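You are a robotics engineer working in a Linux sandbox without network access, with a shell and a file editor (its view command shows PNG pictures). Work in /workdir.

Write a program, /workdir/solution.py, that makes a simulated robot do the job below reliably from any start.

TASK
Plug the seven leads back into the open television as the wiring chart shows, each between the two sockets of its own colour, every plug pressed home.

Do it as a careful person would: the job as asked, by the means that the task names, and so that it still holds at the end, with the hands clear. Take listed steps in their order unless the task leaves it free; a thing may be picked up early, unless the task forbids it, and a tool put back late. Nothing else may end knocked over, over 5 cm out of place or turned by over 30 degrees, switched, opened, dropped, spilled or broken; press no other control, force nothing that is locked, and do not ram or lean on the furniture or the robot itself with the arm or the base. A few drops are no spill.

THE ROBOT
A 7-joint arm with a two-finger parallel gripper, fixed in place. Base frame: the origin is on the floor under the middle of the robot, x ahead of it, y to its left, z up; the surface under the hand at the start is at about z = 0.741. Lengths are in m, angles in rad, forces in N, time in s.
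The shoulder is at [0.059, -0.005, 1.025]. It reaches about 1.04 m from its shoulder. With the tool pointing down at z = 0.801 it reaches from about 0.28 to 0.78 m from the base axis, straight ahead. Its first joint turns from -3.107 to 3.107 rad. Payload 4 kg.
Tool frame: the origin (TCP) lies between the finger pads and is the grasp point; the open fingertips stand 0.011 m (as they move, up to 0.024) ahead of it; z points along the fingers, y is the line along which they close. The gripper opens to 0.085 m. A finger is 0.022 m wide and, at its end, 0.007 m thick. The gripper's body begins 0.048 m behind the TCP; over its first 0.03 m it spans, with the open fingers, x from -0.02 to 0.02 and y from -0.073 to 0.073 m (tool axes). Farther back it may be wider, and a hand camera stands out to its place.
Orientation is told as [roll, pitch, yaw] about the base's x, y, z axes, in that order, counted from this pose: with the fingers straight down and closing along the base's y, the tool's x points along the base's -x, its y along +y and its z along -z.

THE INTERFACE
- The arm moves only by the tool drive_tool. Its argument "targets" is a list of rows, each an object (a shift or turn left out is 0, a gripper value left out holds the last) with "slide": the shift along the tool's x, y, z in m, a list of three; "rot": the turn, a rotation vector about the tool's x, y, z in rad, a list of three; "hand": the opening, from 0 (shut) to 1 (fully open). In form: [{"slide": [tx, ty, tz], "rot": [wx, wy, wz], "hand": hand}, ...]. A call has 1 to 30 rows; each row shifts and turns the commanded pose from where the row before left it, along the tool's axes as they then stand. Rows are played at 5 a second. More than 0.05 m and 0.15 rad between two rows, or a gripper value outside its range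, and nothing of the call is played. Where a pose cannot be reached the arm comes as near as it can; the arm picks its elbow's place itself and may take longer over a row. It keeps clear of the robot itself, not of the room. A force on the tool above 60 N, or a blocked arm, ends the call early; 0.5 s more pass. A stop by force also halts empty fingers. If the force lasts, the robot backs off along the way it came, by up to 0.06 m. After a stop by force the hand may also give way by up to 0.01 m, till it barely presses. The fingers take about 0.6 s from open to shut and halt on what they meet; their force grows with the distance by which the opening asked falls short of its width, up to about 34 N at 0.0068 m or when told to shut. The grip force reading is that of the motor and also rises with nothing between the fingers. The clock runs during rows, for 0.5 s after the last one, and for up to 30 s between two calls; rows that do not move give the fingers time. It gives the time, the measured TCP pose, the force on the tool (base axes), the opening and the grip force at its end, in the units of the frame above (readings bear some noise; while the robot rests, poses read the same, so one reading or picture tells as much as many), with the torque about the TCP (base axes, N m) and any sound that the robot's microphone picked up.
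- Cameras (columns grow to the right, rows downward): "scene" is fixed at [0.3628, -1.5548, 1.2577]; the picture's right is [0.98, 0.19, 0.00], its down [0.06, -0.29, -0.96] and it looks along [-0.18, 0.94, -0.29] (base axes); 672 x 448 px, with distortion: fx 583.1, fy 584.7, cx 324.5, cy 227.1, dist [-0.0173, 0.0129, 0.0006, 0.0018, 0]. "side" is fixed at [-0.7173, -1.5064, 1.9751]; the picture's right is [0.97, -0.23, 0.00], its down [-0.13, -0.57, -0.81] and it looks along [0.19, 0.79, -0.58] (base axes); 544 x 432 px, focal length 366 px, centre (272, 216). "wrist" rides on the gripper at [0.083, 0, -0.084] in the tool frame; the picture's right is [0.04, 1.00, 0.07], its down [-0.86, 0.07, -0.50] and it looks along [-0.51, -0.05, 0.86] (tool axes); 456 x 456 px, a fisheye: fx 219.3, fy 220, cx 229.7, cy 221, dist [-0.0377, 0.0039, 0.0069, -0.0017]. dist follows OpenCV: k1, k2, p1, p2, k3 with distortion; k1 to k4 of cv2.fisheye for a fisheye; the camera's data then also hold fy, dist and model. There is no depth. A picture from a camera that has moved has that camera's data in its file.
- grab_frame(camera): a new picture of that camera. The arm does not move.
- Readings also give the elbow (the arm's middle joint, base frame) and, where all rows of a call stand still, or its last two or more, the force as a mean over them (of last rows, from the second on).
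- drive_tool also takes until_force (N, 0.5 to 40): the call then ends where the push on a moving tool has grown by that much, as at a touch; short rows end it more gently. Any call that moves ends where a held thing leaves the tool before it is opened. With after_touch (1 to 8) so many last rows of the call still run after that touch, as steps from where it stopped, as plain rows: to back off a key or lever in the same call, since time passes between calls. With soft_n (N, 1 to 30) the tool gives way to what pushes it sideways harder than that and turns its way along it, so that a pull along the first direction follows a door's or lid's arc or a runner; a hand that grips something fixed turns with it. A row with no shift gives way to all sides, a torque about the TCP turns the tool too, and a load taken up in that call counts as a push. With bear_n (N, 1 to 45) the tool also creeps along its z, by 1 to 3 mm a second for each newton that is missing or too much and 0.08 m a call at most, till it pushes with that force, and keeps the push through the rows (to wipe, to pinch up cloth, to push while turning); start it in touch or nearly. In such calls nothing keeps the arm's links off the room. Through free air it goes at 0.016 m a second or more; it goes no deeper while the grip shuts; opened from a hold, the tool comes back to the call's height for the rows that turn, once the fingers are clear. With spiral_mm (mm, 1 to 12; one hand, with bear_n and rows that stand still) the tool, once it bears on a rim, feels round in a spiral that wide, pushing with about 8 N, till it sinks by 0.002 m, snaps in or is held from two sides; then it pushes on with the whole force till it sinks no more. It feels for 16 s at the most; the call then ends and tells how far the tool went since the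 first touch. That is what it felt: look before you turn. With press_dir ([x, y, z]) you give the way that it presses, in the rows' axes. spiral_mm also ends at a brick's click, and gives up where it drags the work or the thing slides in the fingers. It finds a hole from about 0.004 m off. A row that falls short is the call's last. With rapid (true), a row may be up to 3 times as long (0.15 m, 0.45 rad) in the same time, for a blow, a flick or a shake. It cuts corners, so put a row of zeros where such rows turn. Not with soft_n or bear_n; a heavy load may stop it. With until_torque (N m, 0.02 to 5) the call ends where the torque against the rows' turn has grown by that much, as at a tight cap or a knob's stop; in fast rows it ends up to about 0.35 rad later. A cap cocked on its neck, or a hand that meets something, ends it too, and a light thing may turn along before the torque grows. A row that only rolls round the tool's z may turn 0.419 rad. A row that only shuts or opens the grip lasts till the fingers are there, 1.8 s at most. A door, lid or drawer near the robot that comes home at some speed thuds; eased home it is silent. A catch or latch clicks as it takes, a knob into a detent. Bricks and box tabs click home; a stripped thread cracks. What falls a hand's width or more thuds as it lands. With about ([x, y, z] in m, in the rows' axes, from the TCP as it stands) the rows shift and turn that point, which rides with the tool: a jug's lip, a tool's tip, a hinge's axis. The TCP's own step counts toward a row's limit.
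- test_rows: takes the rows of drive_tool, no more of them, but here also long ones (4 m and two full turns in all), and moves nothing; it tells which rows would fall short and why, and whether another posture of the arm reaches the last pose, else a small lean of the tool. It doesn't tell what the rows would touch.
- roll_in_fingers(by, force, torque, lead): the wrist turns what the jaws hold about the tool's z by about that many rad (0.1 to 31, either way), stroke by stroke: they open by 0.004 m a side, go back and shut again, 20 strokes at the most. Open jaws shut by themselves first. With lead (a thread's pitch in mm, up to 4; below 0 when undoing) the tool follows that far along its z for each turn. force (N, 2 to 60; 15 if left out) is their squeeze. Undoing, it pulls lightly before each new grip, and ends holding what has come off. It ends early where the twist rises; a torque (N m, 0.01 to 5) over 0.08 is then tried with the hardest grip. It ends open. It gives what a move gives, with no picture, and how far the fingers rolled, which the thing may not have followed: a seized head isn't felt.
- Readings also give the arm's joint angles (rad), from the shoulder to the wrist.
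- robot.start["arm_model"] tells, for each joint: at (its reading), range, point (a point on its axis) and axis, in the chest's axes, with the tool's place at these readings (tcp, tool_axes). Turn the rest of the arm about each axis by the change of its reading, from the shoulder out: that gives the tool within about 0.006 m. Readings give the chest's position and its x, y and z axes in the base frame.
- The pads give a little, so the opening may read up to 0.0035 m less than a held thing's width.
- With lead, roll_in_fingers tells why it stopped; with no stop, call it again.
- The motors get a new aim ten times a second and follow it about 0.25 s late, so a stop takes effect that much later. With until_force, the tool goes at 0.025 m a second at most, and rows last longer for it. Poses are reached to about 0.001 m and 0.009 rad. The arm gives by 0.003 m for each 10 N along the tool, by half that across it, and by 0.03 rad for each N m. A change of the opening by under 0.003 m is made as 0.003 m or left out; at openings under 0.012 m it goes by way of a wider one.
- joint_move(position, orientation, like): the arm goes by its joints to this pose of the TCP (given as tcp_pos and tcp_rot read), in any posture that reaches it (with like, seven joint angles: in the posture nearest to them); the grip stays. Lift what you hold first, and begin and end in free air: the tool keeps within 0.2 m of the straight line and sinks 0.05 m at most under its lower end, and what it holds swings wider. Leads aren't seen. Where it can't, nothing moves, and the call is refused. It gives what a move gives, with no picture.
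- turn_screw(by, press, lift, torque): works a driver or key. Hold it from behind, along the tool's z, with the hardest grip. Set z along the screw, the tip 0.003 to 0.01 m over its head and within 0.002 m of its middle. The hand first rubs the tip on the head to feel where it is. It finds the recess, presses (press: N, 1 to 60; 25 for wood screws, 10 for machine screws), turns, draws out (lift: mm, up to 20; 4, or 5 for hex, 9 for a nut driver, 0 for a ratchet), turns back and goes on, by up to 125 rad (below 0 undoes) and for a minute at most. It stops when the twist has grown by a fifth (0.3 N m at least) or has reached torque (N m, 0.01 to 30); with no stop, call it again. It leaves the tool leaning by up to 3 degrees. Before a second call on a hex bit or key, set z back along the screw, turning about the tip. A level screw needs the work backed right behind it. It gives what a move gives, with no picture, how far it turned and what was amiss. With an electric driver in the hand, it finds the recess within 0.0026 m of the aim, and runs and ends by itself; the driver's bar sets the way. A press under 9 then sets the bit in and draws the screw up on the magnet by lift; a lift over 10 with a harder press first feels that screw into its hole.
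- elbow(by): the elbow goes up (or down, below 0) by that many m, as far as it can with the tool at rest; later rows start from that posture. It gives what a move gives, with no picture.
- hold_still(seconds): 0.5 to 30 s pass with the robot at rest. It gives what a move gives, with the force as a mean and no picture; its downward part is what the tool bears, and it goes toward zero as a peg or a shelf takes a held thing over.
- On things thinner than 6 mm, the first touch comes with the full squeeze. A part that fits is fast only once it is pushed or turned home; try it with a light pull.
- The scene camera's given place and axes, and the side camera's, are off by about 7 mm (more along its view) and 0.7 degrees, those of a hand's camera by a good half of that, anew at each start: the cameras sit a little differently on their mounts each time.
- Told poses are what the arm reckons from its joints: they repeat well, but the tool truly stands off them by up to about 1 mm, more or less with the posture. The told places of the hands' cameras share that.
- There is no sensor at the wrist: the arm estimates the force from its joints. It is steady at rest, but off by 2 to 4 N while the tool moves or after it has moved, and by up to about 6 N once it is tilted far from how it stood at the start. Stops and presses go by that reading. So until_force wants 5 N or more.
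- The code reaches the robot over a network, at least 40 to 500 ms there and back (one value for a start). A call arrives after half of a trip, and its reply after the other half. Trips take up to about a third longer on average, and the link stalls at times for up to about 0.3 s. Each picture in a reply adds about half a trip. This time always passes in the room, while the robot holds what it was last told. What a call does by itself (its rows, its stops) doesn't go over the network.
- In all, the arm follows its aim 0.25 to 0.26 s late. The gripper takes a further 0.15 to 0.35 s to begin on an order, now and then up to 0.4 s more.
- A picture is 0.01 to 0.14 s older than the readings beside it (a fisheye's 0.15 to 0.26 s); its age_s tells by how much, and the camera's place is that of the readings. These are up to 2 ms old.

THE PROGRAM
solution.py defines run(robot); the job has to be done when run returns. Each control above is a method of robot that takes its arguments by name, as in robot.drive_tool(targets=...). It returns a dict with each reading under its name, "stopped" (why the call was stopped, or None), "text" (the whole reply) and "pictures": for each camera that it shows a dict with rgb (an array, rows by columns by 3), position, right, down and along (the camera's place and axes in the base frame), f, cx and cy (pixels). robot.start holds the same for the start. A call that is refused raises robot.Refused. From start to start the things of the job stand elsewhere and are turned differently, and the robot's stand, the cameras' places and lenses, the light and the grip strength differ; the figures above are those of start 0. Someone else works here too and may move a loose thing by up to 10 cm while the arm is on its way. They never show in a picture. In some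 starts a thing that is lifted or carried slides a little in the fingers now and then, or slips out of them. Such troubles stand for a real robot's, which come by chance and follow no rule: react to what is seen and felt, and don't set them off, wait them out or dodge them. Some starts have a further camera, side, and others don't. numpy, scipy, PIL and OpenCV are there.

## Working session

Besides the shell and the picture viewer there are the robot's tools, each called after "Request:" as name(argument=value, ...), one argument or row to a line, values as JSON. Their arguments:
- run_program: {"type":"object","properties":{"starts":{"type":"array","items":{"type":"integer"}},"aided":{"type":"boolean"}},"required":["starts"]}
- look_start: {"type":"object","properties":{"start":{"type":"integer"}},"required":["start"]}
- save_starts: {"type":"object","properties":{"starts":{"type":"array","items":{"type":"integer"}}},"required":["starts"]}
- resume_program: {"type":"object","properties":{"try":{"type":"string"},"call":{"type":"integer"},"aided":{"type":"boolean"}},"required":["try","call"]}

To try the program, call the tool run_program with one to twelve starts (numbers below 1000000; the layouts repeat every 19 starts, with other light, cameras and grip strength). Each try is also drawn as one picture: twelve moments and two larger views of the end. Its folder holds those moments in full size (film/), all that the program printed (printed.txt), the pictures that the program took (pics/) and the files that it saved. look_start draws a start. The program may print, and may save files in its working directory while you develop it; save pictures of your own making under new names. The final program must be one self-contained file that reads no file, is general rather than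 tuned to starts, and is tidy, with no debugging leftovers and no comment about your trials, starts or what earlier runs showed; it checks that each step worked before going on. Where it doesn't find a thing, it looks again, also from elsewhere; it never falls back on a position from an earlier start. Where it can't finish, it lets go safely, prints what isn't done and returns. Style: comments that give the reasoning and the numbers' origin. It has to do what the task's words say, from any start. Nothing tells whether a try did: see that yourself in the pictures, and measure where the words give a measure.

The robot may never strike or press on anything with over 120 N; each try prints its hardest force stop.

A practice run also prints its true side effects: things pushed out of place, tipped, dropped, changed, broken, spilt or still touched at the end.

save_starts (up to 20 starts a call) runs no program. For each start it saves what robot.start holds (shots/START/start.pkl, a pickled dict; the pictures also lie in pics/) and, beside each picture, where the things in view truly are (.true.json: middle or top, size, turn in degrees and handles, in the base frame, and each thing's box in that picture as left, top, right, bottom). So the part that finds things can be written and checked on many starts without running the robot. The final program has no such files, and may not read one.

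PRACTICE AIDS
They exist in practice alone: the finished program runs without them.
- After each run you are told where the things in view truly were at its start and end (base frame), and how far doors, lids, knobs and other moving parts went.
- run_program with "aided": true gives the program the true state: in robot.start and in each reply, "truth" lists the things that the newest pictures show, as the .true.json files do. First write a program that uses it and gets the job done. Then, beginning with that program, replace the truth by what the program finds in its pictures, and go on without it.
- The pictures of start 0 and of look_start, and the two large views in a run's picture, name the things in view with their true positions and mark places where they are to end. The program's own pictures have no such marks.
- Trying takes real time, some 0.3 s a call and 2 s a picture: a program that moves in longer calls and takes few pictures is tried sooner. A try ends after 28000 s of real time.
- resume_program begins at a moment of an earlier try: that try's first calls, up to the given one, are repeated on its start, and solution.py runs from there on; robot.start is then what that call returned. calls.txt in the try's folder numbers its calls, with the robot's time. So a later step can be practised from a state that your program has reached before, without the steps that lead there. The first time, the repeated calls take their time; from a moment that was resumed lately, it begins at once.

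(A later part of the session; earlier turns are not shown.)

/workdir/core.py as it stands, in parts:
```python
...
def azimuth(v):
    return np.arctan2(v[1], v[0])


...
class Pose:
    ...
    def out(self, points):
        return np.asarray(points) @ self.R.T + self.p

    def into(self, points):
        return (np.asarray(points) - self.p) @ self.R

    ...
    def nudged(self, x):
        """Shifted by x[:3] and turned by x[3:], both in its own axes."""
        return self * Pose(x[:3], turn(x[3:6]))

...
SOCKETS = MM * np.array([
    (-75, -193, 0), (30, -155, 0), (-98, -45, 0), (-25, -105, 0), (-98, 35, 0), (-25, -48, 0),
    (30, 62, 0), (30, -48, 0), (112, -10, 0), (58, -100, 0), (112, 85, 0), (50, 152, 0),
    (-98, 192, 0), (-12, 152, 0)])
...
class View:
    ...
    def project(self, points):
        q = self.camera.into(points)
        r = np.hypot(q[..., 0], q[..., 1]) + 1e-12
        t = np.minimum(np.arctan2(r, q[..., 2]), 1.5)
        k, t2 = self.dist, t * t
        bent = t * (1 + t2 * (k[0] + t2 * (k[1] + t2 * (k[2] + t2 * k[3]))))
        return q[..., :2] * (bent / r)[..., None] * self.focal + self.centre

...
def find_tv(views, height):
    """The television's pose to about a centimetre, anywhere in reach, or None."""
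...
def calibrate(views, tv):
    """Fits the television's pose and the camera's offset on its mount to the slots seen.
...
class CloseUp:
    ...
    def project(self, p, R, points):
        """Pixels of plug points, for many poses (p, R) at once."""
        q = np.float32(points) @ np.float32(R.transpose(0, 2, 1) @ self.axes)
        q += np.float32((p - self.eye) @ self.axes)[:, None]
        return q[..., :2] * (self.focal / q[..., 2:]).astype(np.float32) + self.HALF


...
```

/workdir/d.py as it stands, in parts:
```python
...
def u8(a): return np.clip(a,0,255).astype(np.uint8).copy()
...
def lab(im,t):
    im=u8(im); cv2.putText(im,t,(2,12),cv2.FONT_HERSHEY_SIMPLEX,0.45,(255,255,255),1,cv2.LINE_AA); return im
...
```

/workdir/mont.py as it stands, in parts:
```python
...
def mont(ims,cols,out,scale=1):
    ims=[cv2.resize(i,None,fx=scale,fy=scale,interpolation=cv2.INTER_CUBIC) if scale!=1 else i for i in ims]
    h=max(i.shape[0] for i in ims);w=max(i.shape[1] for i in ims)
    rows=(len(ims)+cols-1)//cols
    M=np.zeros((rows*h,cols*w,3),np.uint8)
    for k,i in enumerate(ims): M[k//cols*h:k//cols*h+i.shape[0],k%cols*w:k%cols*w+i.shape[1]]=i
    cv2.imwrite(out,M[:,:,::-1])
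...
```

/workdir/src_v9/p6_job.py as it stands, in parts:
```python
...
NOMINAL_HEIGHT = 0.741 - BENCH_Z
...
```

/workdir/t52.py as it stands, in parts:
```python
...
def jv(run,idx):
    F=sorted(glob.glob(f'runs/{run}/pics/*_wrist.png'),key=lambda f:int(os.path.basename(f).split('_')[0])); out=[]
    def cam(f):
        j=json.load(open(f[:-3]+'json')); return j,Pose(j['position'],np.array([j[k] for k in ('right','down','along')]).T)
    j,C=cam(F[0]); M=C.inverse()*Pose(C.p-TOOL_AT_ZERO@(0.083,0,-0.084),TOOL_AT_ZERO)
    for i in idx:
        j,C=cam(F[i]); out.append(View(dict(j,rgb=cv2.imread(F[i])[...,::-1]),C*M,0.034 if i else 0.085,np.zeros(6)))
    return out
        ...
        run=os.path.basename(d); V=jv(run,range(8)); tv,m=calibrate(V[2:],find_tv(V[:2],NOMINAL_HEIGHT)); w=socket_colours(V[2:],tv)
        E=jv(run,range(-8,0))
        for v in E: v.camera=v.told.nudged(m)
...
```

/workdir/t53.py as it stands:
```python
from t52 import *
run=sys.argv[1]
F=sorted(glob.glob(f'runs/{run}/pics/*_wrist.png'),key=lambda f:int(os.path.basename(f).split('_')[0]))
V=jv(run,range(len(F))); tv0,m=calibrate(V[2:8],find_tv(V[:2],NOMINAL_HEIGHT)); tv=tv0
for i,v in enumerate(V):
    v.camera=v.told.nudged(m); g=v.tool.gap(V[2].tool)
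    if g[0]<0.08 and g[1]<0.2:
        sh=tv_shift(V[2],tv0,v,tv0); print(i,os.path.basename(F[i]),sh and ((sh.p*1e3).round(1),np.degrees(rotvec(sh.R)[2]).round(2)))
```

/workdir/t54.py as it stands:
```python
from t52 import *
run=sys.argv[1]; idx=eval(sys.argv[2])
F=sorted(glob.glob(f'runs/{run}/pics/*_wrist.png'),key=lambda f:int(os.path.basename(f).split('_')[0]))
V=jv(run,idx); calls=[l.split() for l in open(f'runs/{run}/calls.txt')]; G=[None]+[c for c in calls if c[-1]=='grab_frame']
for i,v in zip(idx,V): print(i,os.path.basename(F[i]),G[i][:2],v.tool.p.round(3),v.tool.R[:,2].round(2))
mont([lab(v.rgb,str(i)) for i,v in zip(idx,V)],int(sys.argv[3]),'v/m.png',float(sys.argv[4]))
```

```bash
cd /workdir; cmp solution.py v/solution_034.py && echo same; export OMP_NUM_THREADS=1 OPENBLAS_NUM_THREADS=1; sed -i 's/range(-8,0)/range(-7,0)/' t52.py; (python3 t53.py 034_start139 > v/t53_139.txt &) ; python3 t52.py 034; sleep 5; cat v/t53_139.txt | sed -E 's/np.float64|array|[()]//g; s/ +/ /g'
```

```text
same
034_start131 tv moved [26.6 -4.5  0. ] -3.73 open slots [7, 7, 7, 7, 7, 7]
034_start132 tv moved [1.1 0.4 0. ] 0.02 open slots []
034_start133 tv moved [-0.2 -0.2  0. ] 0.02 open slots [0]
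034_start134 tv moved [ 0.2 -0.2  0. ] -0.04 open slots []
034_start135 tv moved [-1.  -0.5  0. ] -0.23 open slots [7]
034_start136 tv moved [-0.4  0.4  0. ] 0.01 open slots []
034_start137 tv moved [23.7 -8.4  0. ] -5.87 open slots []
034_start138 tv moved [5.7 5.8 0. ] 0.06 open slots []
034_start139 tv moved [41.3 39.5  0. ] -2.39 open slots []
034_start140 tv moved [-0.  0.  0.] -0.05 open slots []
034_start141 tv moved [0.3 0.  0. ] -0.06 open slots []
034_start145 tv moved [0.3 0.6 0. ] -0.05 open slots []
2 009_wrist.png [ 0., -0., 0.], -0.0
13 055_wrist.png [-0.1, -0.2, 0. ], -0.0
21 114_wrist.png [-0. , -0.4, 0. ], 0.02
22 117_wrist.png [-0.2, -0.1, 0. ], 0.02
38 210_wrist.png [ 0. , -0.4, 0. ], -0.02
46 270_wrist.png [ 0.1, -0.1, 0. ], -0.0
54 331_wrist.png [ 0.1, -0. , 0. ], -0.02
62 388_wrist.png [ 0.1, -0.2, 0. ], -0.04
63 391_wrist.png [ 0.2, -0. , 0. ], -0.03
79 474_wrist.png [ 0.2, -0.2, 0. ], -0.01
87 539_wrist.png [ 0.2, -0. , 0. ], -0.02
94 568_wrist.png [ 0.2, -0.4, 0. ], -0.03
102 618_wrist.png [ 0.3, -0.2, 0. ], -0.03
110 670_wrist.png [ 0.1, -0.1, 0. ], 0.0
111 673_wrist.png [ 0.2, -0.1, 0. ], -0.0
127 763_wrist.png [ 0.1, -0. , 0. ], -0.04
128 766_wrist.png [ 0.1, -0.1, 0. ], -0.05
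144 830_wrist.png [41.8, 40.1, 0. ], -2.47
145 833_wrist.png [41.2, 39.8, 0. ], -2.43
153 890_wrist.png [41.2, 39.5, 0. ], -2.45
160 931_wrist.png [41. , 39.5, 0. ], -2.37
168 988_wrist.png [41.3, 39.6, 0. ], -2.43
176 1054_wrist.png [41.3, 39.5, 0. ], -2.47
184 1088_wrist.png [41.6, 39.7, 0. ], -2.45
192 1139_wrist.png [41.2, 39.3, 0. ], -2.45
193 1142_wrist.png [41.3, 39.5, 0. ], -2.39
```

View /workdir/v/n.png

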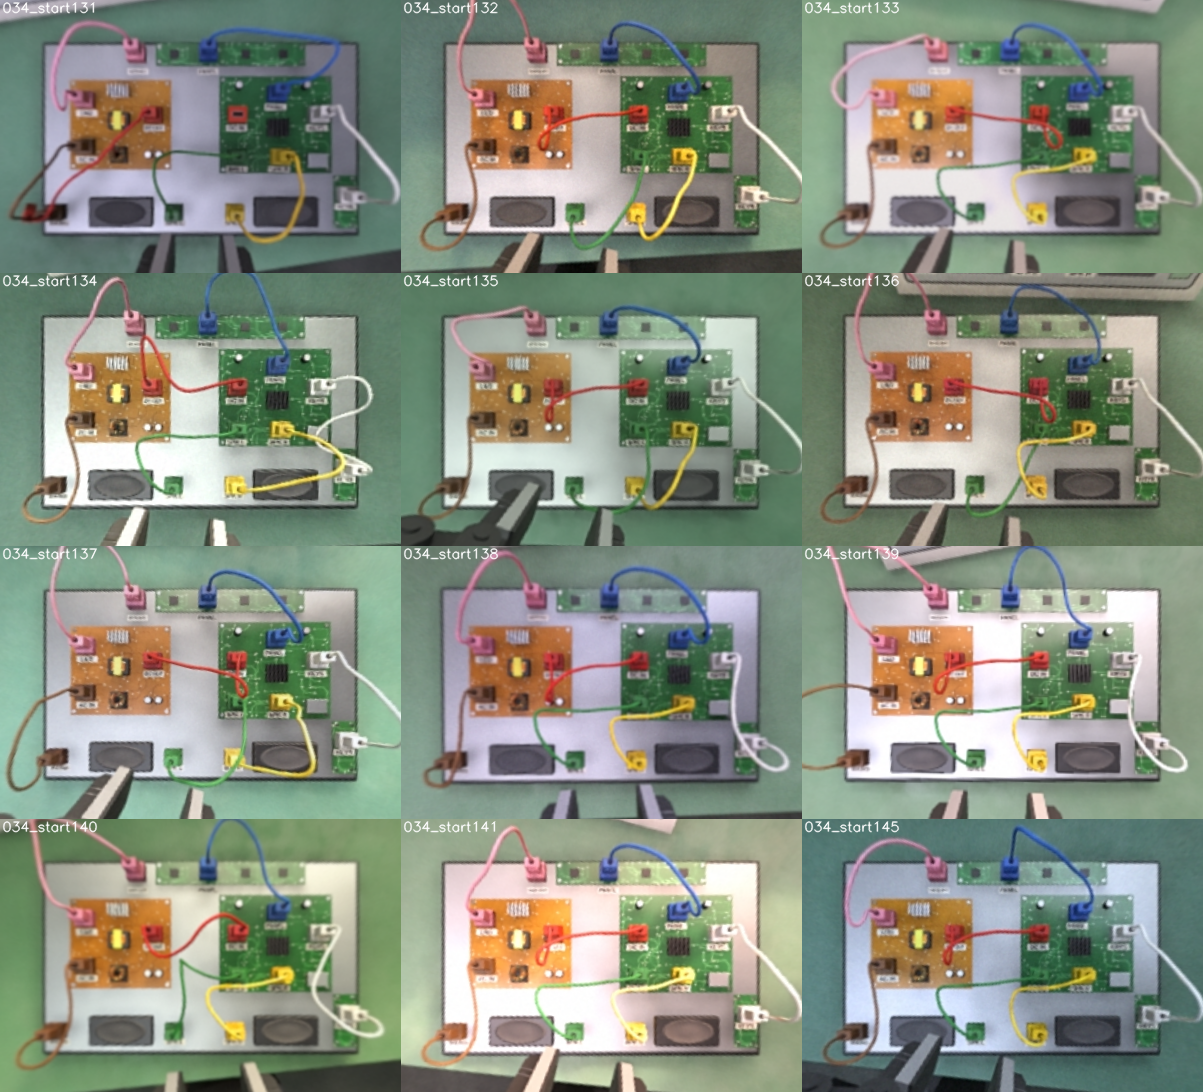

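```bash
cd /workdir; export OMP_NUM_THREADS=1 OPENBLAS_NUM_THREADS=1; python3 t54.py 034_start139 "range(128,146)" 6 0.6; awk '$1>=640 && $1<=800 {printf "%s:%s%s ", $1,$2,($4=="drive_tool"?"":"["substr($4,1,1)"]")}' runs/034_start139/calls.txt; echo; ls runs/034_start139/film
```

```text
128 766_wrist.png ['717', '1320.3'] [ 0.333 -0.078  1.003] [ 0.29 -0.06 -0.95]
129 770_wrist.png ['720', '1325.5'] [ 0.372 -0.291  0.976] [ 0.09  0.37 -0.92]
130 773_wrist.png ['723', '1329.2'] [ 0.433 -0.013  0.972] [-0.02 -0.09 -1.  ]
131 778_wrist.png ['728', '1341.2'] [0.316 0.028 0.974] [ 0.53 -0.13 -0.84]
132 783_wrist.png ['733', '1347.5'] [ 0.275 -0.168  0.975] [ 0.55 -0.14 -0.82]
133 788_wrist.png ['738', '1355.2'] [0.548 0.194 0.974] [ 0.32  0.12 -0.94]
134 791_wrist.png ['741', '1357.8'] [0.332 0.219 0.972] [ 0.29  0.18 -0.94]
135 794_wrist.png ['744', '1363.2'] [ 0.223 -0.338  0.974] [ 0.19 -0.28 -0.94]
136 797_wrist.png ['747', '1365.8'] [ 0.431 -0.396  0.974] [ 0.25 -0.23 -0.94]
137 800_wrist.png ['750', '1382.6'] [0.563 0.048 0.834] [ 0.05  0.   -1.  ]
138 803_wrist.png ['753', '1386.7'] [0.431 0.116 0.834] [-0.  0. -1.]
139 806_wrist.png ['756', '1390.4'] [0.513 0.24  0.814] [ 0.04  0.02 -1.  ]
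140 812_wrist.png ['761', '1403.9'] [0.56  0.156 0.783] [ 0.8  -0.13 -0.59]
141 816_wrist.png ['765', '1407.0'] [0.56  0.156 0.779] [ 0.8  -0.13 -0.59]
142 819_wrist.png ['768', '1409.2'] [0.56  0.156 0.778] [ 0.8  -0.13 -0.58]
143 822_wrist.png ['771', '1411.3'] [0.56  0.156 0.778] [ 0.8  -0.13 -0.58]
144 830_wrist.png ['779', '1429.0'] [ 0.333 -0.078  1.002] [ 0.29 -0.06 -0.95]
145 833_wrist.png ['782', '1431.1'] [ 0.382 -0.044  1.002] [ 0.29 -0.08 -0.95]
640:1168.4 641:1169.2 642:1169.2[g] 643:1170.9 644:1175.1[j] 645:1176.1 646:1176.8 647:1176.9[g] 648:1178.5 649:1179.3 650:1179.3[g] 651:1183.9 652:1184.6 653:1184.7[g] 654:1186.3 655:1187.1 656:1187.2[g] 657:1199.6 658:1200.4 659:1200.5[g] 660:1202.2 661:1202.9 662:1203.0[g] 663:1204.5 664:1205.3 665:1205.4[g] 666:1209.9 667:1211.4 668:1227.7[j] 669:1230.1 670:1232.2 671:1233.0 672:1233.1[g] 673:1234.1 674:1235.5 675:1236.3 676:1236.3[g] 677:1238.0 678:1238.7 679:1238.8[g] 680:1240.3 681:1248.0 682:1254.6 683:1261.1 684:1268.0 685:1268.8 686:1269.5 687:1269.6[g] 688:1271.0 689:1272.0 690:1273.2 691:1274.1 692:1274.9 693:1276.0 694:1277.0 695:1277.8 696:1278.5 697:1279.3 698:1280.0 699:1280.8 700:1281.5 701:1282.3 702:1283.1 703:1283.8 704:1285.6 705:1287.5 706:1292.0 707:1294.5 708:1304.0 709:1304.8 710:1305.6 711:1315.6[j] 712:1317.7 713:1318.4 714:1318.5[g] 715:1319.5 716:1320.3 717:1320.3[g] 718:1324.7 719:1325.5 720:1325.5[g] 721:1328.4 722:1329.1 723:1329.2[g] 724:1330.0 725:1338.8[j] 726:1340.4 727:1341.1 728:1341.2[g] 729:1342.8 730:1345.0[j] 731:1346.7 732:1347.4 733:1347.5[g] 734:1349.1 735:1353.4[j] 736:1354.3 737:1355.1 738:1355.2[g] 739:1357.0 740:1357.7 741:1357.8[g] 742:1362.4 743:1363.2 744:1363.2[g] 745:1365.0 746:1365.8 747:1365.8[g] 748:1381.8 749:1382.5 750:1382.6[g] 751:1385.8 752:1386.6 753:1386.7[g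] 754:1388.8 755:1390.4 756:1390.4[g] 757:1396.9 758:1400.9 759:1403.1 760:1403.8 761:1403.9[g] 762:1405.0 763:1406.2 764:1406.9 765:1407.0[g] 766:1408.4 767:1409.1 768:1409.2[g] 769:1410.5 770:1411.3 771:1411.3[g] 772:1413.2 773:1414.6 774:1416.4 775:1424.6 776:1425.4 777:1428.2 778:1428.9 779:1429.0[g] 780:1430.2 781:1431.0 782:1431.1[g] 783:1435.1 784:1439.9[j] 785:1441.3 786:1442.0 787:1442.1[g] 788:1443.5 789:1447.8[j] 790:1449.1 791:1449.9 792:1450.0[g] 793:1451.5 794:1452.3 795:1452.4[g] 796:1457.9 797:1459.3 798:1469.8[j] 799:1471.6 800:1473.7 
00_0s.png
01_48s.png
02_133s.png
03_212s.png
04_328s.png
05_458s.png
06_650s.png
07_909s.png
08_1255s.png
09_1472s.png
10_1722s.png
11_2016s.png
```

View /workdir/v/m.png

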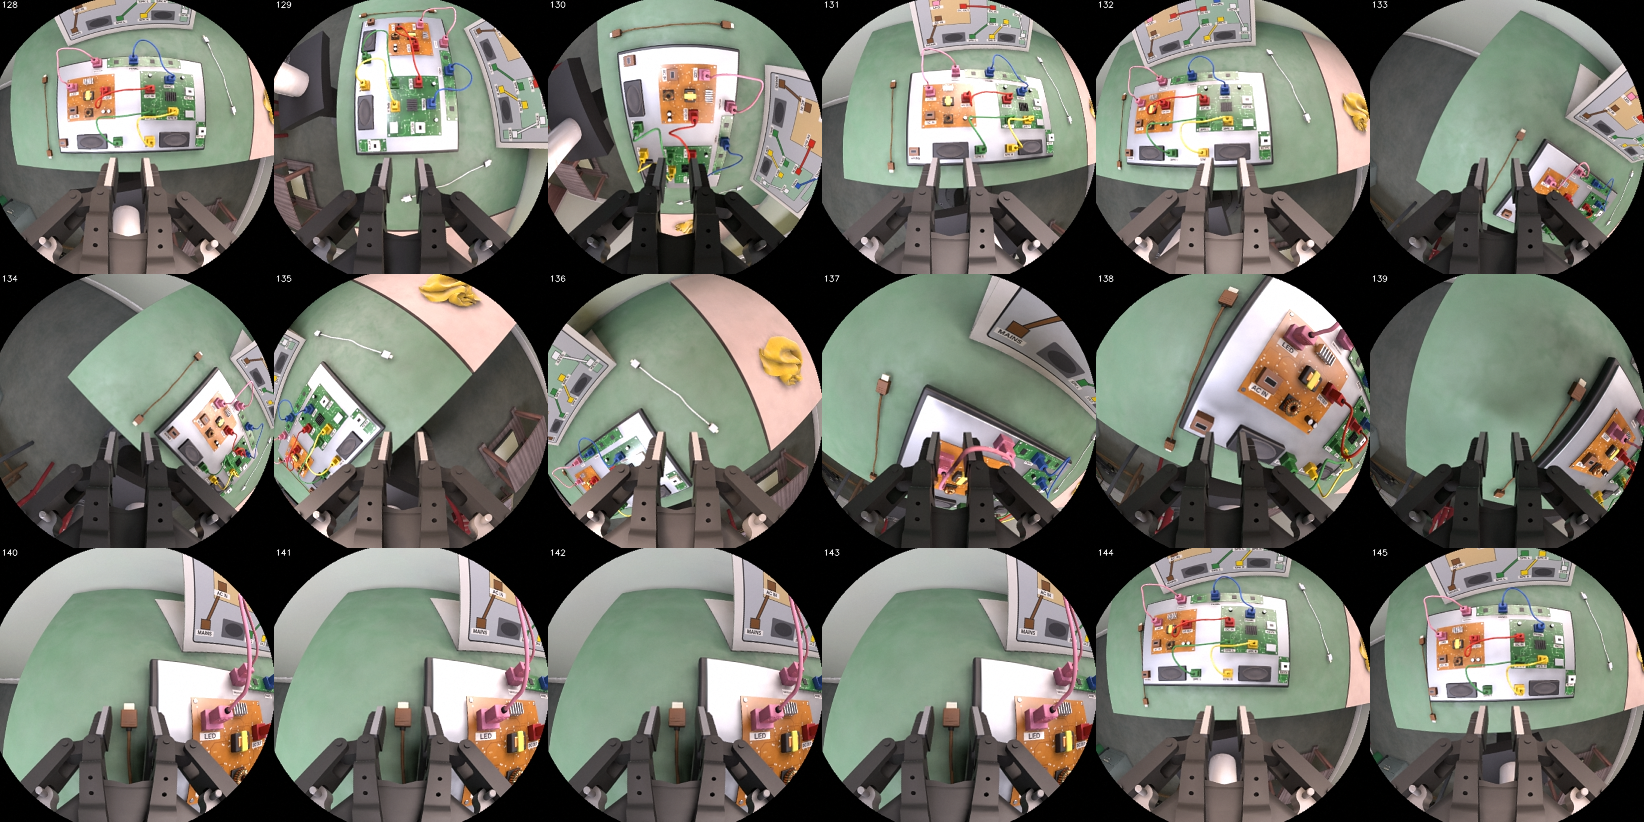

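```bash
cd /workdir && export OMP_NUM_THREADS=1 OPENBLAS_NUM_THREADS=1; cat > t57.py <<'E'
from t52 import *
run=sys.argv[1]; idx=eval(sys.argv[2])
V=jv(run,range(8)); tv,m=calibrate(V[2:],find_tv(V[:2],NOMINAL_HEIGHT)); print(tv.p,np.degrees(azimuth(tv.R[:,0])))
E=jv(run,idx); out=[]
for i,v in zip(idx,E):
    v.camera=v.told.nudged(m); im=u8(v.rgb)
    for q in v.project(tv.out(SOCKETS)): cv2.circle(im,tuple(q.round().astype(int)),3,(0,255,255),1)
    print(i,(tv.into(v.tool.p)*1e3).round(),(v.tool.R.T@tv.R).round(2).tolist())
    out.append(lab(im,str(i)))
mont(out,int(sys.argv[3]),'v/m.png',float(sys.argv[4]))
E
python3 t57.py 034_start139 "[136,137,138,139,140,143]" 3 1.2; cat src/p6_job.py
```

```text
[ 0.4187 -0.0989  0.7809] -11.373032887606108
136 [  70. -289.  193.] [[0.8, -0.49, 0.34], [-0.52, -0.85, -0.0], [0.29, -0.18, -0.94]]
137 [113. 172.  54.] [[0.9, 0.44, 0.05], [0.44, -0.9, 0.01], [0.05, 0.01, -1.0]]
138 [-30. 213.  53.] [[0.9, 0.44, -0.0], [0.44, -0.9, -0.0], [-0.0, 0.0, -1.0]]
139 [ 25. 351.  33.] [[0.9, 0.44, 0.05], [0.44, -0.9, -0.01], [0.04, 0.03, -1.0]]
140 [ 89. 278.   2.] [[0.59, 0.02, 0.81], [0.03, -1.0, -0.0], [0.81, 0.03, -0.59]]
143 [ 88. 278.  -2.] [[0.58, 0.02, 0.81], [0.04, -1.0, -0.0], [0.81, 0.03, -0.58]]
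# ---------------------------------------------------------------------------
# Looking round
# ---------------------------------------------------------------------------

# Socket tops over the floor, to a centimetre: the told bench height and the television's.
NOMINAL_HEIGHT = 0.741 - BENCH_Z
# Merits of a fit: it is worth a closer look, it is taken for a plug, it surely is one.
FAINT_MERIT, LEAST_MERIT, SURE_MERIT = -0.25, 0.0, 0.5


def viewpoint(target, distance, yaw, pitch):
    """The hand's pose that has a target a little above the picture's middle, clear of the pads."""
    R = tool_axes((0, pitch, yaw))
    return Pose(target - R @ ((0.083, 0, -0.084) + distance * np.array([-0.2, 0, 0.98])), R)


class Lead:
    def __init__(self, name, sockets, paint):
        self.name, self.sockets, self.paint = name, sockets, paint
        self.seated = []        # the sockets that hold its plugs
        self.loose = []         # the poses of its other plugs, as far as they are known
        self.cord = None        # its cord, if that has been traced
        self.hidden = False     # whether a loose plug is only inferred from that
        self.burdens = []       # places where other leads lie across it
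        self.mirages = []       # places that seemed to hold one of its plugs, but did not
        self.misses = 0         # how often it has had its turn since a plug last went in
        self.detour = DETOUR    # what laying it down elsewhere costs at present

    @property
    def done(self):
        return len(self.seated) == 2

    @property
    def course(self):
        """All known points of it, from plug to plug."""
        cord = self.cord.points if self.cord else []
        return np.reshape([*(plug.p for plug in self.loose), *cord], (-1, 3))

    def moved(self, loose=()):
        """Forgets how it lay. With no guess at its loose plugs, they will be searched for."""
        self.loose, self.cord, self.hidden, self.burdens = list(loose), None, False, []


class Scout:
    """Keeps the picture of the room and the leads up to date, with the wrist's camera."""

    def __init__(self, arm):
        self.arm, self.room, self.leads = arm, None, []
        self.lookouts = []      # (view, the television's pose then) from the survey
        self.overview = None    # the latest view of all the television

    def look(self):
        view = self.arm.look()
        view.blank_chart(self.room.chart)
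        return view

    def look_from(self, poses):
        self.room.furnish(self.leads)
        return [self.look() for pose in poses if self.arm.get_ready([pose], self.room)]

    def survey(self):
        """Finds the television, the chart and the leads, and calibrates the camera on the way."""
        arm = self.arm
        far = [View(arm.robot.start['pictures']['wrist'], arm.pose, arm.opening, arm.mount)]
        high = NOMINAL_HEIGHT + 0.28        # 5 cm over the chart, wherever that stands
        arm.grip(0.034)
        for x, y in ((0.4, -0.08), (0.4, -0.2), (0.4, 0.04), (0.32, -0.08), (0.5, -0.08),
                     (0.36, 0.25), (0.36, -0.4), (0.4, -0.12)):
            arm.follow([arm.pose.shifted(max(high - arm.pose.p[2], 0) * UP)])
            pose = Pose((x, y, high), tool_axes((0, 0.2, np.pi)))
            if not arm.move_joints(pose, NEUTRAL):
                arm.follow([pose])
            far.append(arm.look())
            tv = find_tv(far[-4:], NOMINAL_HEIGHT)
            near = tv and self.views_all_round(tv)
            fit = near and calibrate(near, tv)
            if fit:
                break
        else:
            raise Setback('the television and its sockets are not to be made out')
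        tv, arm.mount = fit
        wiring, bench = socket_colours(near, tv), bench_tint(near, tv)
        self.room = Room(tv, find_chart(far + near, tv, wiring) or self.room.chart)
        tints = {name: colour for name, (_, colour) in wiring.items()}
        self.leads = [Lead(name, pair, Paint(name, tints, bench))
                      for name, (pair, _) in wiring.items()]
        self.leads.sort(key=lambda lead: SOCKET_TURNS[lead.sockets].sum())
        self.lookouts, self.overview = [(view, tv) for view in near], near[0]
        DBGS('scene', tv=tv, chart=self.room.chart, mount=arm.mount, wiring=wiring, bench=bench)
        for view in near:
            view.blank_chart(self.room.chart)
        self.search(near)

    def views_all_round(self, tv):
        """Pictures of the sockets with the wrist turned and tilted every way."""
        # Until the chart is found, it is taken to stand right behind the television.
        self.room = Room(tv, tv * Pose((0.15, 0, BENCH_Z), turn((0, -CHART_SLOPE, 0))))
        poses = [viewpoint(tv.out((0, y, 0)), distance, azimuth(tv.p) + quarters * np.pi / 2, pitch)
                 for y, distance, quarters, pitch in (
                     (0, 0.33, 2, 0.3), (-0.1, 0.27, 3, 0.4), (0.1, 0.27, 3, -0.1),
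                     (0.1, 0.27, 2, 0.6), (-0.1, 0.27, 2, 0.6),
                     (-0.1, 0.27, 1, -0.1), (0.1, 0.27, 1, 0.4))]
        return [self.arm.look() for pose in poses
                if self.arm.get_ready([self.room.raised(pose)], self.room)]

    def bench_views(self, variant):
        """Pictures of the bench round the television; each variant looks from other sides."""
        yaw = np.pi + (0, 0.8, -0.8)[variant % 3]
        places = self.room.tv.out([(x, y, BENCH_Z) for x, y in (
            (0.15, 0.36), (-0.08, 0.36), (-0.08, -0.34), (0.15, -0.34))])
        return self.look_from([self.room.raised(viewpoint(place, 0.3, azimuth(place) + yaw, 0.35))
                               for place in places])

    def tv_views(self, lookouts):
        return self.look_from([self.room.tv * tv.inverse() * view.tool for view, tv in lookouts])

    def close_views(self, plug, variant):
        """Pictures of a plug from three sides, as low as the hand may go."""
        room, choices = self.room, []
        room.furnish(self.leads)
        for rank, yaw in enumerate(np.roll([np.pi, 2.1, -2.1, 1.0, -1.0], -variant)):
            R, poses = tool_axes((0, 0, azimuth(plug.p) + yaw)), []
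            # The fingers stay beside the plug, where they do not hide it.
            for shift in ((-0.04, 0.1, 0), (-0.15, 0, 0), (-0.04, -0.1, 0)):
                pose = eased(Pose(plug.p + R @ shift + 0.07 * UP, R))
                while room.air_under(pose.out(room.hull)).min() < 0.04 or room.brushing([pose] * 2):
                    pose = pose.shifted(0.01 * UP)
                if room.passable([pose] * 2) and len(self.arm.kinematics.postures(pose)) > 5:
                    poses.append(pose)
            nearness = sum(0.4 + plug.p[2] - pose.p[2] for pose in poses)
            choices.append((nearness - 0.02 * rank, poses))
        return self.look_from(max(choices, key=lambda choice: choice[0])[1])

    def plug_near(self, views, lead, around, reach, least, hint=None):
        """The surest further loose plug of a lead that the views show, or None.

        Boards and sockets have the leads' colours too, so the 'hint' where its cord ends counts.
        """
        tv, best = self.room.tv, None
        anchors = tv.out(SOCKETS[lead.seated])
        known = [*(anchors + 0.015 * UP), *(plug.p for plug in lead.loose), *lead.mirages]
        places = [place for place in plug_candidates(views, lead.paint, tv, around, reach, known)
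                  if (np.linalg.norm(anchors - place, axis=1) < lead.paint.length + 0.03).all()]
        for place in places[:7] + ([hint.p] if hint else []):
            odd = oddness(tv, place, anchors, lead.paint.length)
            merit, plug = fit_plug(views, lead.paint, odd, place)
            if hint:
                merit += 0.15 if hint.gap(plug)[0] < 0.035 else -0.35
            is_socket = np.linalg.norm(tv.out(SOCKETS - 0.005 * UP) - plug.p, axis=1).min() < 0.013
            is_known = any(np.linalg.norm(plug.p - p) < 0.02 for p in known)
            if merit > least and not is_socket and not is_known:
                least, best = merit, self.at_rest(plug)
            if least > SURE_MERIT:
                break
        DBG('   found', lead.name, least, best and (tv.into(best.p) * 1e3).round(), hint and (tv.into(hint.p) * 1e3).round())
        return best

    def at_rest(self, plug):
        """Evens out the noise of a fit where the plug plainly lies flat on the ground."""
        flat = Pose(plug.p, turn(azimuth(plug.R[:, 0]) * UP))
        resting = put_on_ground(flat, self.room)
        if abs(plug.R[2, 2]) > np.cos(0.12) and flat.gap(resting)[0] < 3 * MM:
            return flat.toward(resting, 0.4)
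        return plug

    def trace(self, lead, views):
        """Traces a lead's cord from its known plugs; from only one, says where the other is."""
        plugs = [seat(self.room.tv, k, 0) for k in lead.seated] + lead.loose[::-1]
        air_under = self.room.air_under_cord
        lead.cord = trace_cord(views, lead.paint, air_under, *plugs) if plugs else None
        return plug_ending(lead.cord) if len(plugs) == 1 else None

    def spot(self, lead, views):
        """Searches all the bench for a lead's loose plugs and its cord."""
        middle = self.room.bench.out((0.08, 0, 0))
        for _ in range(2 - len(lead.seated)):
            hint = self.trace(lead, views)
            plug = self.plug_near(views, lead, middle, (0.35, 0.58), FAINT_MERIT, hint)
            if plug or lead.seated:
                lead.loose.append(plug or hint)
        self.trace(lead, views)

    def search(self, views=None):
        """Looks all round for the leads whose whereabouts are not known, if there are any."""
        lost = [lead for lead in self.leads if not lead.done and not lead.loose]
        if not lost:
            return
        views = views or self.tv_views(self.lookouts[:5])
        views = views + self.bench_views(max(lead.misses for lead in lost))
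        for lead in lost:
            self.spot(lead, views)
        free = [lead for lead in self.leads if lead.cord and not lead.seated]
        for lead in free:
            # Where two cords cross, the upper one shows.
            crossings = [(other, overlap(other.cord.points, lead.cord.points, 1.5 * MM))
                         for other in free if other is not lead]
            lead.burdens = [
                points.mean(0) for other, points in crossings if len(points)
                and showing(views, other.paint, points) > 0.5 * showing(views, lead.paint, points)]
        DBGS('search', n=len(views), leads={x.name: (list(x.seated), list(x.loose), x.cord and list(x.cord), list(x.burdens)) for x in self.leads})

    def stray(self):
        """A lead that lies loose on the television, where others would tie it in, or None."""
        for lead in self.leads:
            over_tv = (np.abs(self.room.tv.into(lead.course)[:, :2]) < TV_HALF - 0.01).all(1)
            if not lead.seated and lead.misses < 4 and over_tv.sum() > 2 \
                    and pinning_corner(lead, self.room.tv) is None:
                return lead
        return None

    def inspect(self, lead, plug):
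        """Finds a plug, and its neighbours, anew from close by, since they may have been moved."""
        lead.loose.remove(plug)
        views, traced_in = [], [self.overview]
        for _ in range(2):
            views = self.close_views(plug, lead.misses)
            traced_in += views
            hint = self.trace(lead, traced_in) if lead.seated else None
            seen = self.plug_near(views, lead, plug.p, (0.11, 0.11), LEAST_MERIT, hint)
            DBGS('inspect', name=lead.name, n=len(views), guess=plug, found=[seen] if seen else [], seated=list(lead.seated), cord=lead.cord and list(lead.cord))
            DBG('   seen', lead.name, len(views), [(self.room.tv.into(q.p) * 1e3).round(1) for q in [plug, seen] if q], seen and DBGypr(self.room.tv.inverse() * seen), seen and DBGT(lead.name, seen))
            if not seen and not hint:
                lead.mirages.append(plug.p)
                lead.moved()
                raise Setback('its plug is not where it was expected')
            expected, plug = plug, seen or hint
            if plug.gap(expected)[0] < (0.09 if seen else 0.04):
                break
        lead.loose.append(plug)
        lead.hidden = not seen
        self.trace(lead, traced_in)
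        for other in self.leads:
            for near in [q for q in other.loose if other is not lead and q.gap(plug)[0] < 0.07]:
                other.loose.remove(near)
                other.loose.append(
                    self.plug_near(views, other, near.p, (0.06, 0.06), LEAST_MERIT) or near)
        return plug

    def follow_tv(self):
        """Checks from above that the television, which lies loose, is where it was."""
        for lookout in [self.lookouts[0]] * 3:
            views = self.tv_views([lookout])
            self.overview = views[0] if views else self.overview
            shift = views and tv_shift(*lookout, views[0], self.room.tv)
            DBG('   tv shift', shift and shift.p * 1e3, shift and rotvec(shift.R)[2])
            # The arm's own reckoning is off by up to a millimetre.
            if not shift or np.abs(shift.out(SOCKETS) - SOCKETS).max() < 1.5 * MM:
                break
            self.room.tv = self.room.tv * shift

    def level_tv(self):
        """Notes that the television has come down flat, off the cord that it lay on."""
        tv = self.room.tv
        drop = np.abs(tv.R[2, :2]) @ TV_HALF
        self.room.lay_tv(Pose(tv.p - drop * UP, turn(azimuth(tv.R[:, 0]) * UP)))

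    def check_sockets(self):
        """Looks whether a plug has come out again: its socket's slot then shows."""
        self.follow_tv()
        views = self.tv_views(self.lookouts)
        # An open slot matches its pattern by 0.8 or more, a seated plug's black boot by up to 0.68.
        slots = collections.Counter(
            k for view in views for k, _ in sight_slots(view, self.room.tv, 2 * MM, 0.75))
        DBGS('check', n=len(views), seated=[k for lead in self.leads for k in lead.seated])
        DBG('slots', dict(slots))
        for lead in self.leads:
            if any(slots[k] >= 2 for k in lead.seated):
                lead.seated = [k for k in lead.seated if slots[k] < 2]
                lead.moved()
```

View /workdir/v/m.png

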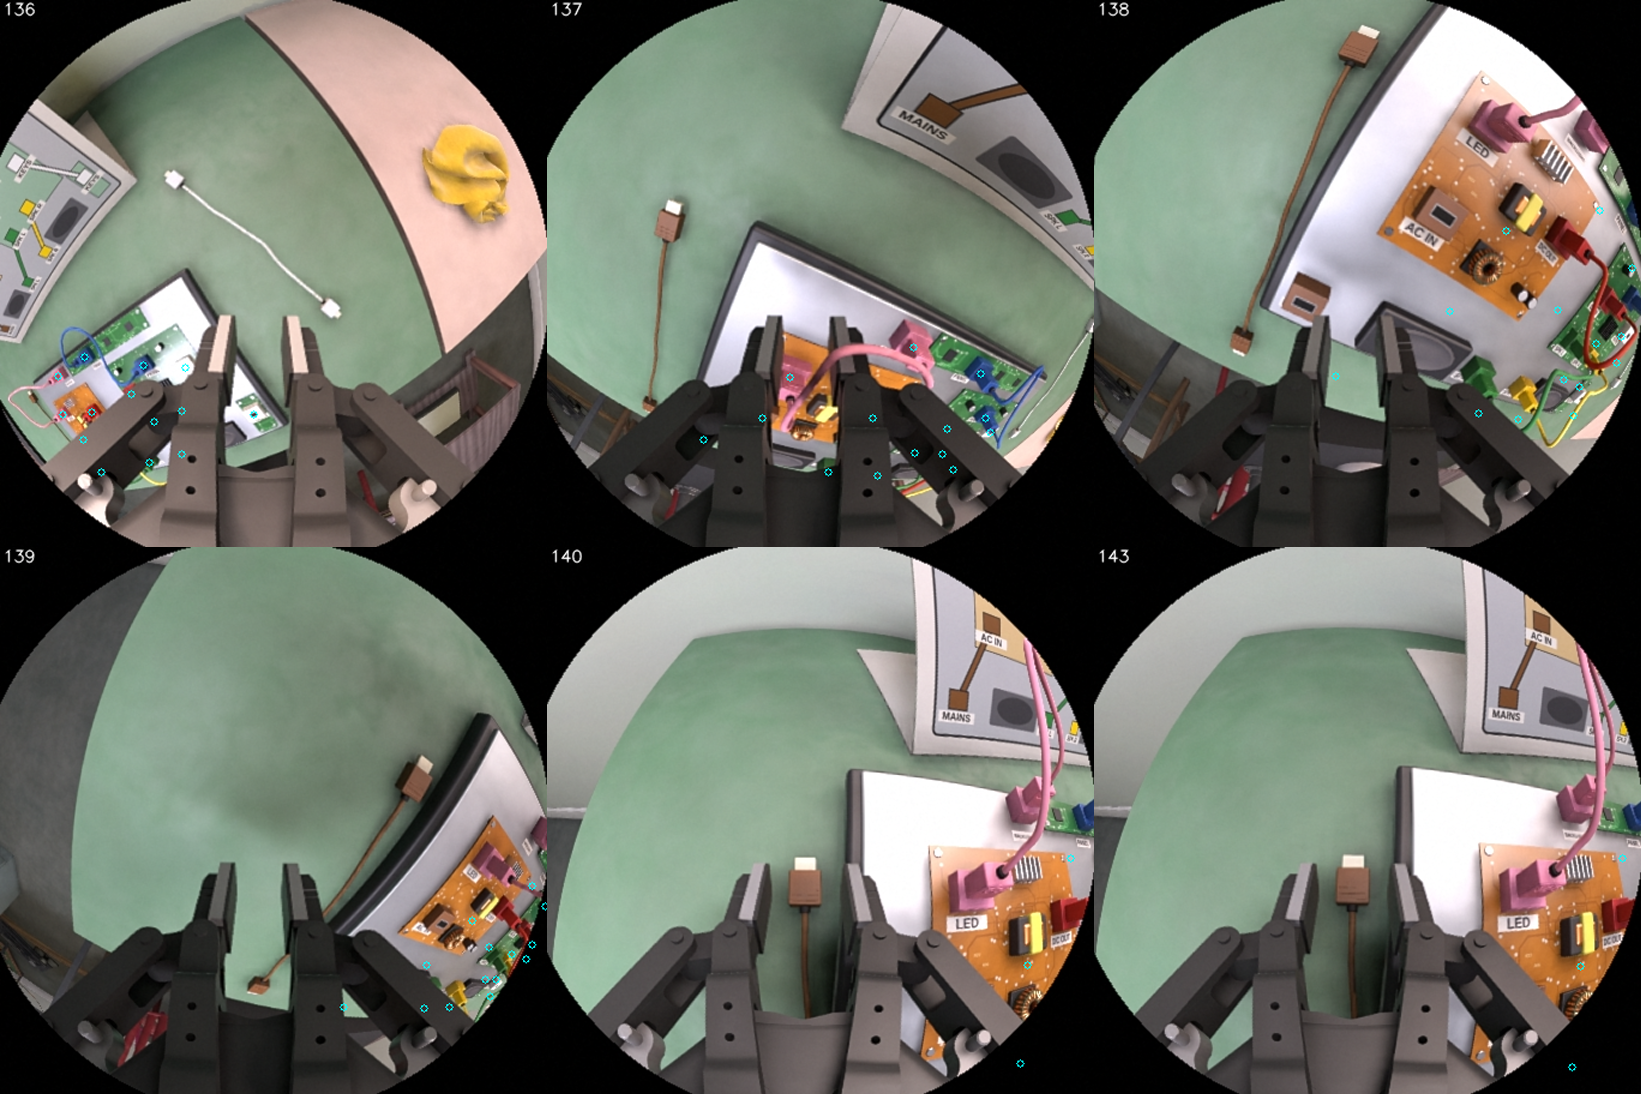

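```bash
cd /workdir; grep -n "def hand_boxes" -A22 src/p1_model.py; grep -n "DBG" src/p7_job.py | cut -c1-210; sed -n '/^class Job/,/def put_aside/p' src/p7_job.py | grep -v DBG; grep -n "TIP_LENGTH\b.*=\|GIVE_DOWN.*=\|BODY_HALF =" src/*.py
```

```text
172:def hand_boxes(opening):
173-    """The hand as boxes (low corner, high corner) in the tool frame, the two pads first."""
174-    g, tip = opening / 2, fingertip(opening)
175-    finger = [((-0.011, g, tip - 0.038), (0.011, g + 0.0075, tip)),                  # pad
176-              ((-0.0135, g + 0.002, tip - 0.05), (0.0135, g + 0.018, tip - 0.02)),   # its carrier
177-              ((-0.0195, g, tip - 0.068), (0.0195, g + 0.033, tip - 0.039)),         # finger joints
178-              ((-0.0195, 0.006, -0.09), (0.0195, max(0.063, g + 0.033), tip - 0.066))]  # links
179-    boxes = []
180-    for low, high in finger:
181-        boxes += [(low, high), ((low[0], -high[1], low[2]), (high[0], -low[1], high[2]))]
182-    return np.array(boxes + [
183-        ((-0.03, -0.04, -0.08), (0.03, 0.04, -0.063)),           # palm
184-        ((-0.04, -0.043, -0.16), (0.04, 0.043, -0.08)),          # body
185-        ((-0.056, -0.02, -0.113), (-0.03, 0.02, -0.08)),         # box on the back
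186-        ((0.03, -0.02, -0.116), (0.1, 0.02, -0.08)),             # camera and bracket
187-        ((0.03, -0.045, -0.16), (0.084, 0.045, -0.131))])        # module on the wrist
188-
189-
190-def box_surface(low, high, step):
191-    """Points at most a step apart all over a box."""
192-    ticks = [np.linspace(a, b, int(np.ceil((b - a) / step)) + 1) for a, b in zip(low, high)]
193-    points = np.stack(np.meshgrid(*ticks, indexing='ij'), -1).reshape(-1, 3)
194-    return points[(np.isclose(points, low) | np.isclose(points, high)).any(1)]
54:            DBG('   level', depth * 1e3, self.arm.force - self.unloaded)
74:            DBG('    push', (self.arm.pose.p - self.top.p) @ self.home.R * 1e3, (self.arm.force - self.unloaded) @ self.home.R, self.snapped)
104:        DBGS('press', top=self.top, home=self.home)
114:            DBG('   feel', tried @ self.home.R * 1e3, self.depth * 1e3)
118:            DBGS('pushed', pose=self.arm.pose, snapped=self.snapped, top=self.top)
172:            DBG('   near', height, misfit, (seen.p - plug.p) * 1e3, DBGypr(self.room.tv.inverse() * seen), bool(arm.state['stopped']), (arm.pose.p - tool.p) * 1e3, DBGT(lead.name, seen))
173:            DBGS('near', name=lead.name, guess=plug, plug=seen, h=height, seated=list(lead.seated))
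196:        DBG('   width', arm.opening, 'wanted', grasp.width, arm.force)
197:        DBGS('took', view=grasp.tail and arm.look() and 0)
221:        DBG('   held', grasp.held.into(seen.p) * 1e3, np.degrees(rotvec(grasp.held.R.T @ seen.R)), self.arm.opening, DBGT(lead.name, self.arm.pose * seen))
222:        DBGS('held', name=lead.name, guess=grasp.held, seen=seen)
234:                DBG('   carry stop', arm.state['stopped'], arm.force, arm.opening, arm.joints)
252:            DBGP(plan, self.room.tv)
275:        DBGP(plan or None, self.room.tv)
329:                DBG('   snag', rotvec(path[0].R @ low.R.T) @ room.tv.R, arm.force, self.room.tv.into(arm.pose.p))
330:                DBGS('snag', view=arm.look() and 0)
338:        DBGP(plan, self.room.tv)
339:        DBGS('state', tv=self.room.tv, leads={x.name: (list(x.seated), list(x.loose), x.misses) for x in self.scout.leads}, cords={x.name: x.cord and list(x.cord) for x in self.scout.leads})
373:            DBG('==', wanted.name, len(wanted.seated), 't', self.arm.state['time_s'], DBGN())
class Job:
    def __init__(self, robot):
        self.arm = Arm(robot)
        self.scout = Scout(self.arm)
        self.trail = []         # the hand's way since it last took hold of something
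        self.turns_left = 42    # three for each plug; beyond that, more turns only add tangles

    @property
    def room(self):
        return self.scout.room

    def prepare(self, planner):
        """Looks closely at a lead's plugs, until the best plan is for one that has been seen."""
        lead, inspected = planner.lead, []
        if not lead.loose:
            lead.mirages = []
            raise Setback('it is not to be seen')
        while True:
            unseen = [plug for plug in lead.loose if plug not in inspected]
            plan = planner.plan() if inspected or len(unseen) > 1 else None
            if plan and plan.grasp.plug in inspected:
                return plan
            if not unseen:
                lead.moved()
                raise Setback('there is no way to take its plug')
            inspected.append(self.scout.inspect(lead, plan.grasp.plug if plan else unseen[0]))

    def lower_onto(self, lead, grasp):
        """Lowers the open hand round a plug, and returns where the plug then is.

        The hand's back may press on the cord and shift the plug, so it is watched on the way.
        """
        arm, plug, tool = self.arm, grasp.plug, grasp.tool
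        for height in (0.02, 0, 0, 0):
            arm.follow([tool.shifted(height * UP)], 0.3, 8)
            misfit, seen = track_plug(self.scout.look(), lead.paint, self.room.tv, plug)
            if misfit > 0.8:
                raise Setback('its plug went out of sight')
            plug = seen
            spin = turn(rotvec(shortest_turn(grasp.plug.R[:, 0], plug.R[:, 0])) * UP)
            tool = Pose(plug.p + spin @ (grasp.tool.p - grasp.plug.p), spin @ grasp.tool.R)
            tool.p[2] = grasp.tool.p[2]
            if height:
                arm.follow([tool.shifted(height * UP)], 0.3)
            elif np.all(np.array(arm.pose.gap(tool)) < (2 * MM, 0.09)):
                break
        return plug

    def take(self, lead, grasp):
        """Takes hold of a plug or its cord. Returns the grasp as it came out."""
        arm = self.arm
        if grasp.tail:
            # A cord on the ground is only caught by fingertips that bear on the ground.
            arm.follow([grasp.tool.shifted(-0.002 * UP)], 0.3, 8)
        else:
            plug = self.lower_onto(lead, grasp)
            grasp = grasp._replace(plug=plug, held=arm.pose.inverse() * plug)
        arm.grip(0)
        if not arm.holds or not grasp.tail and arm.opening < 3 * CORD_RADIUS:
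            raise Setback('the fingers missed it')
        self.trail = [arm.pose]
        return grasp._replace(tool=arm.pose)

    def firm_up(self, lead, grasp):
        """Makes sure that the pads lie flat on a pair of faces, and looks how the plug sits."""
        widths = 2 * BODY_HALF[1:]
        if np.abs(self.arm.opening - widths).min() > MM:
            self.arm.drive([{}] * 10)       # a skewed plug may need a moment to turn flat
        off = np.abs(self.arm.opening - widths)
        if off.min() > 1.5 * MM:
            raise Setback('the pads did not close flat on its plug')
        faces = off.argmin()
        grasp = grasp._replace(held=squared_up(grasp.held, 1 + faces), width=widths[faces],
                               swivel=grasp.held.R[1, 0])
        return self.look_in_hand(lead, grasp, 1, 0)

    def look_in_hand(self, lead, grasp, doubt, noise):
        """The grasp with the plug's pose looked at anew, if it has swivelled or slid by 'noise'."""
        if abs(self.arm.opening - grasp.width) > 2.5 * MM:
            raise Setback('its plug slipped in the fingers')
        seen = fit_held(self.arm.look(), lead.paint, grasp.held, grasp.swivel, doubt)
        moved = grasp.held.gap(seen)[0] > noise or abs(seen.R[1, 0] - grasp.held.R[1, 0]) > 0.02
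        return grasp._replace(held=seen) if moved else grasp

    def carry(self, plan, held):
        """Takes the held plug to just over its place, ready to stop if the lead is caught."""
        arm = self.arm
        # The television starts to slide at about 12 N; a corner of it weighs 17 N.
        guards = (32 if plan.pinned else 15, None, 18)
        for path, guard in zip(plan.route(arm.pose, held, plan.home), guards):
            self.trail += in_steps([arm.pose] + path, 0.02, 0.06)
            if path and not arm.follow(path, 0.4, guard):
                raise Setback('the lead was held back or lost on the way')
            if plan.pinned:
                self.scout.level_tv()

    def lay_down(self, lead, plan, held):
        self.carry(plan, held)
        self.arm.follow([plan.home * held.inverse()], 0.3, 6)
        # It has been laid as well as can be, so from there even a poor plan is worth a try.
        lead.misses, lead.detour = lead.misses + 1, 1.5 * DETOUR
        lead.moved(filter(None, (plan.home.nudged([plan.grasp.tail, 0, 0, 0, 0, 0]), plan.lying)))

    def plug_in(self, planner, plan, grasp):
        """Brings the held plug to a socket and presses it home."""
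        lead = planner.lead
        distance, angle = grasp.held.gap(plan.grasp.held)
        if distance > 0.004 or angle > 0.15:
            plan = planner.plan_on(planner.to_sockets([grasp]))
            if plan is None:
                raise Setback('its plug sits badly in the fingers')
        lead.moved()
        self.carry(plan, grasp.held)
        for doubt in (1, 3, 4):
            self.arm.follow([(plan.home * grasp.held.inverse()).shifted(HOVER * UP)], 0.3)
            # Seen from the cord's side, a plug stands out poorly against its socket.
            noise = 1.5 * MM if grasp.held.R[0, 0] > 0 else 3 * MM
            grasp = self.look_in_hand(lead, grasp, doubt, noise / doubt)
            if Insertion(self.arm, plan.home, grasp.held).attempt(grasp.width, doubt):
                lead.seated.append(plan.socket)
                lead.moved([plan.lying] if plan.lying else [])
                lead.misses, lead.detour, lead.mirages = 0, DETOUR, []
                return
        raise Setback('its plug did not snap in')

    def put_aside(self, planner, grasp):
src/p1_model.py:154:BODY_HALF = MM * np.array([10.0, 9.0, 6.0])
src/p1_model.py:155:TIP_LENGTH, BOOT_LENGTH = 8 * MM, 4 * MM
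src/p7_job.py:6:GIVE_DOWN, GIVE_ASIDE = 0.45 * MM, 0.2 * MM
```

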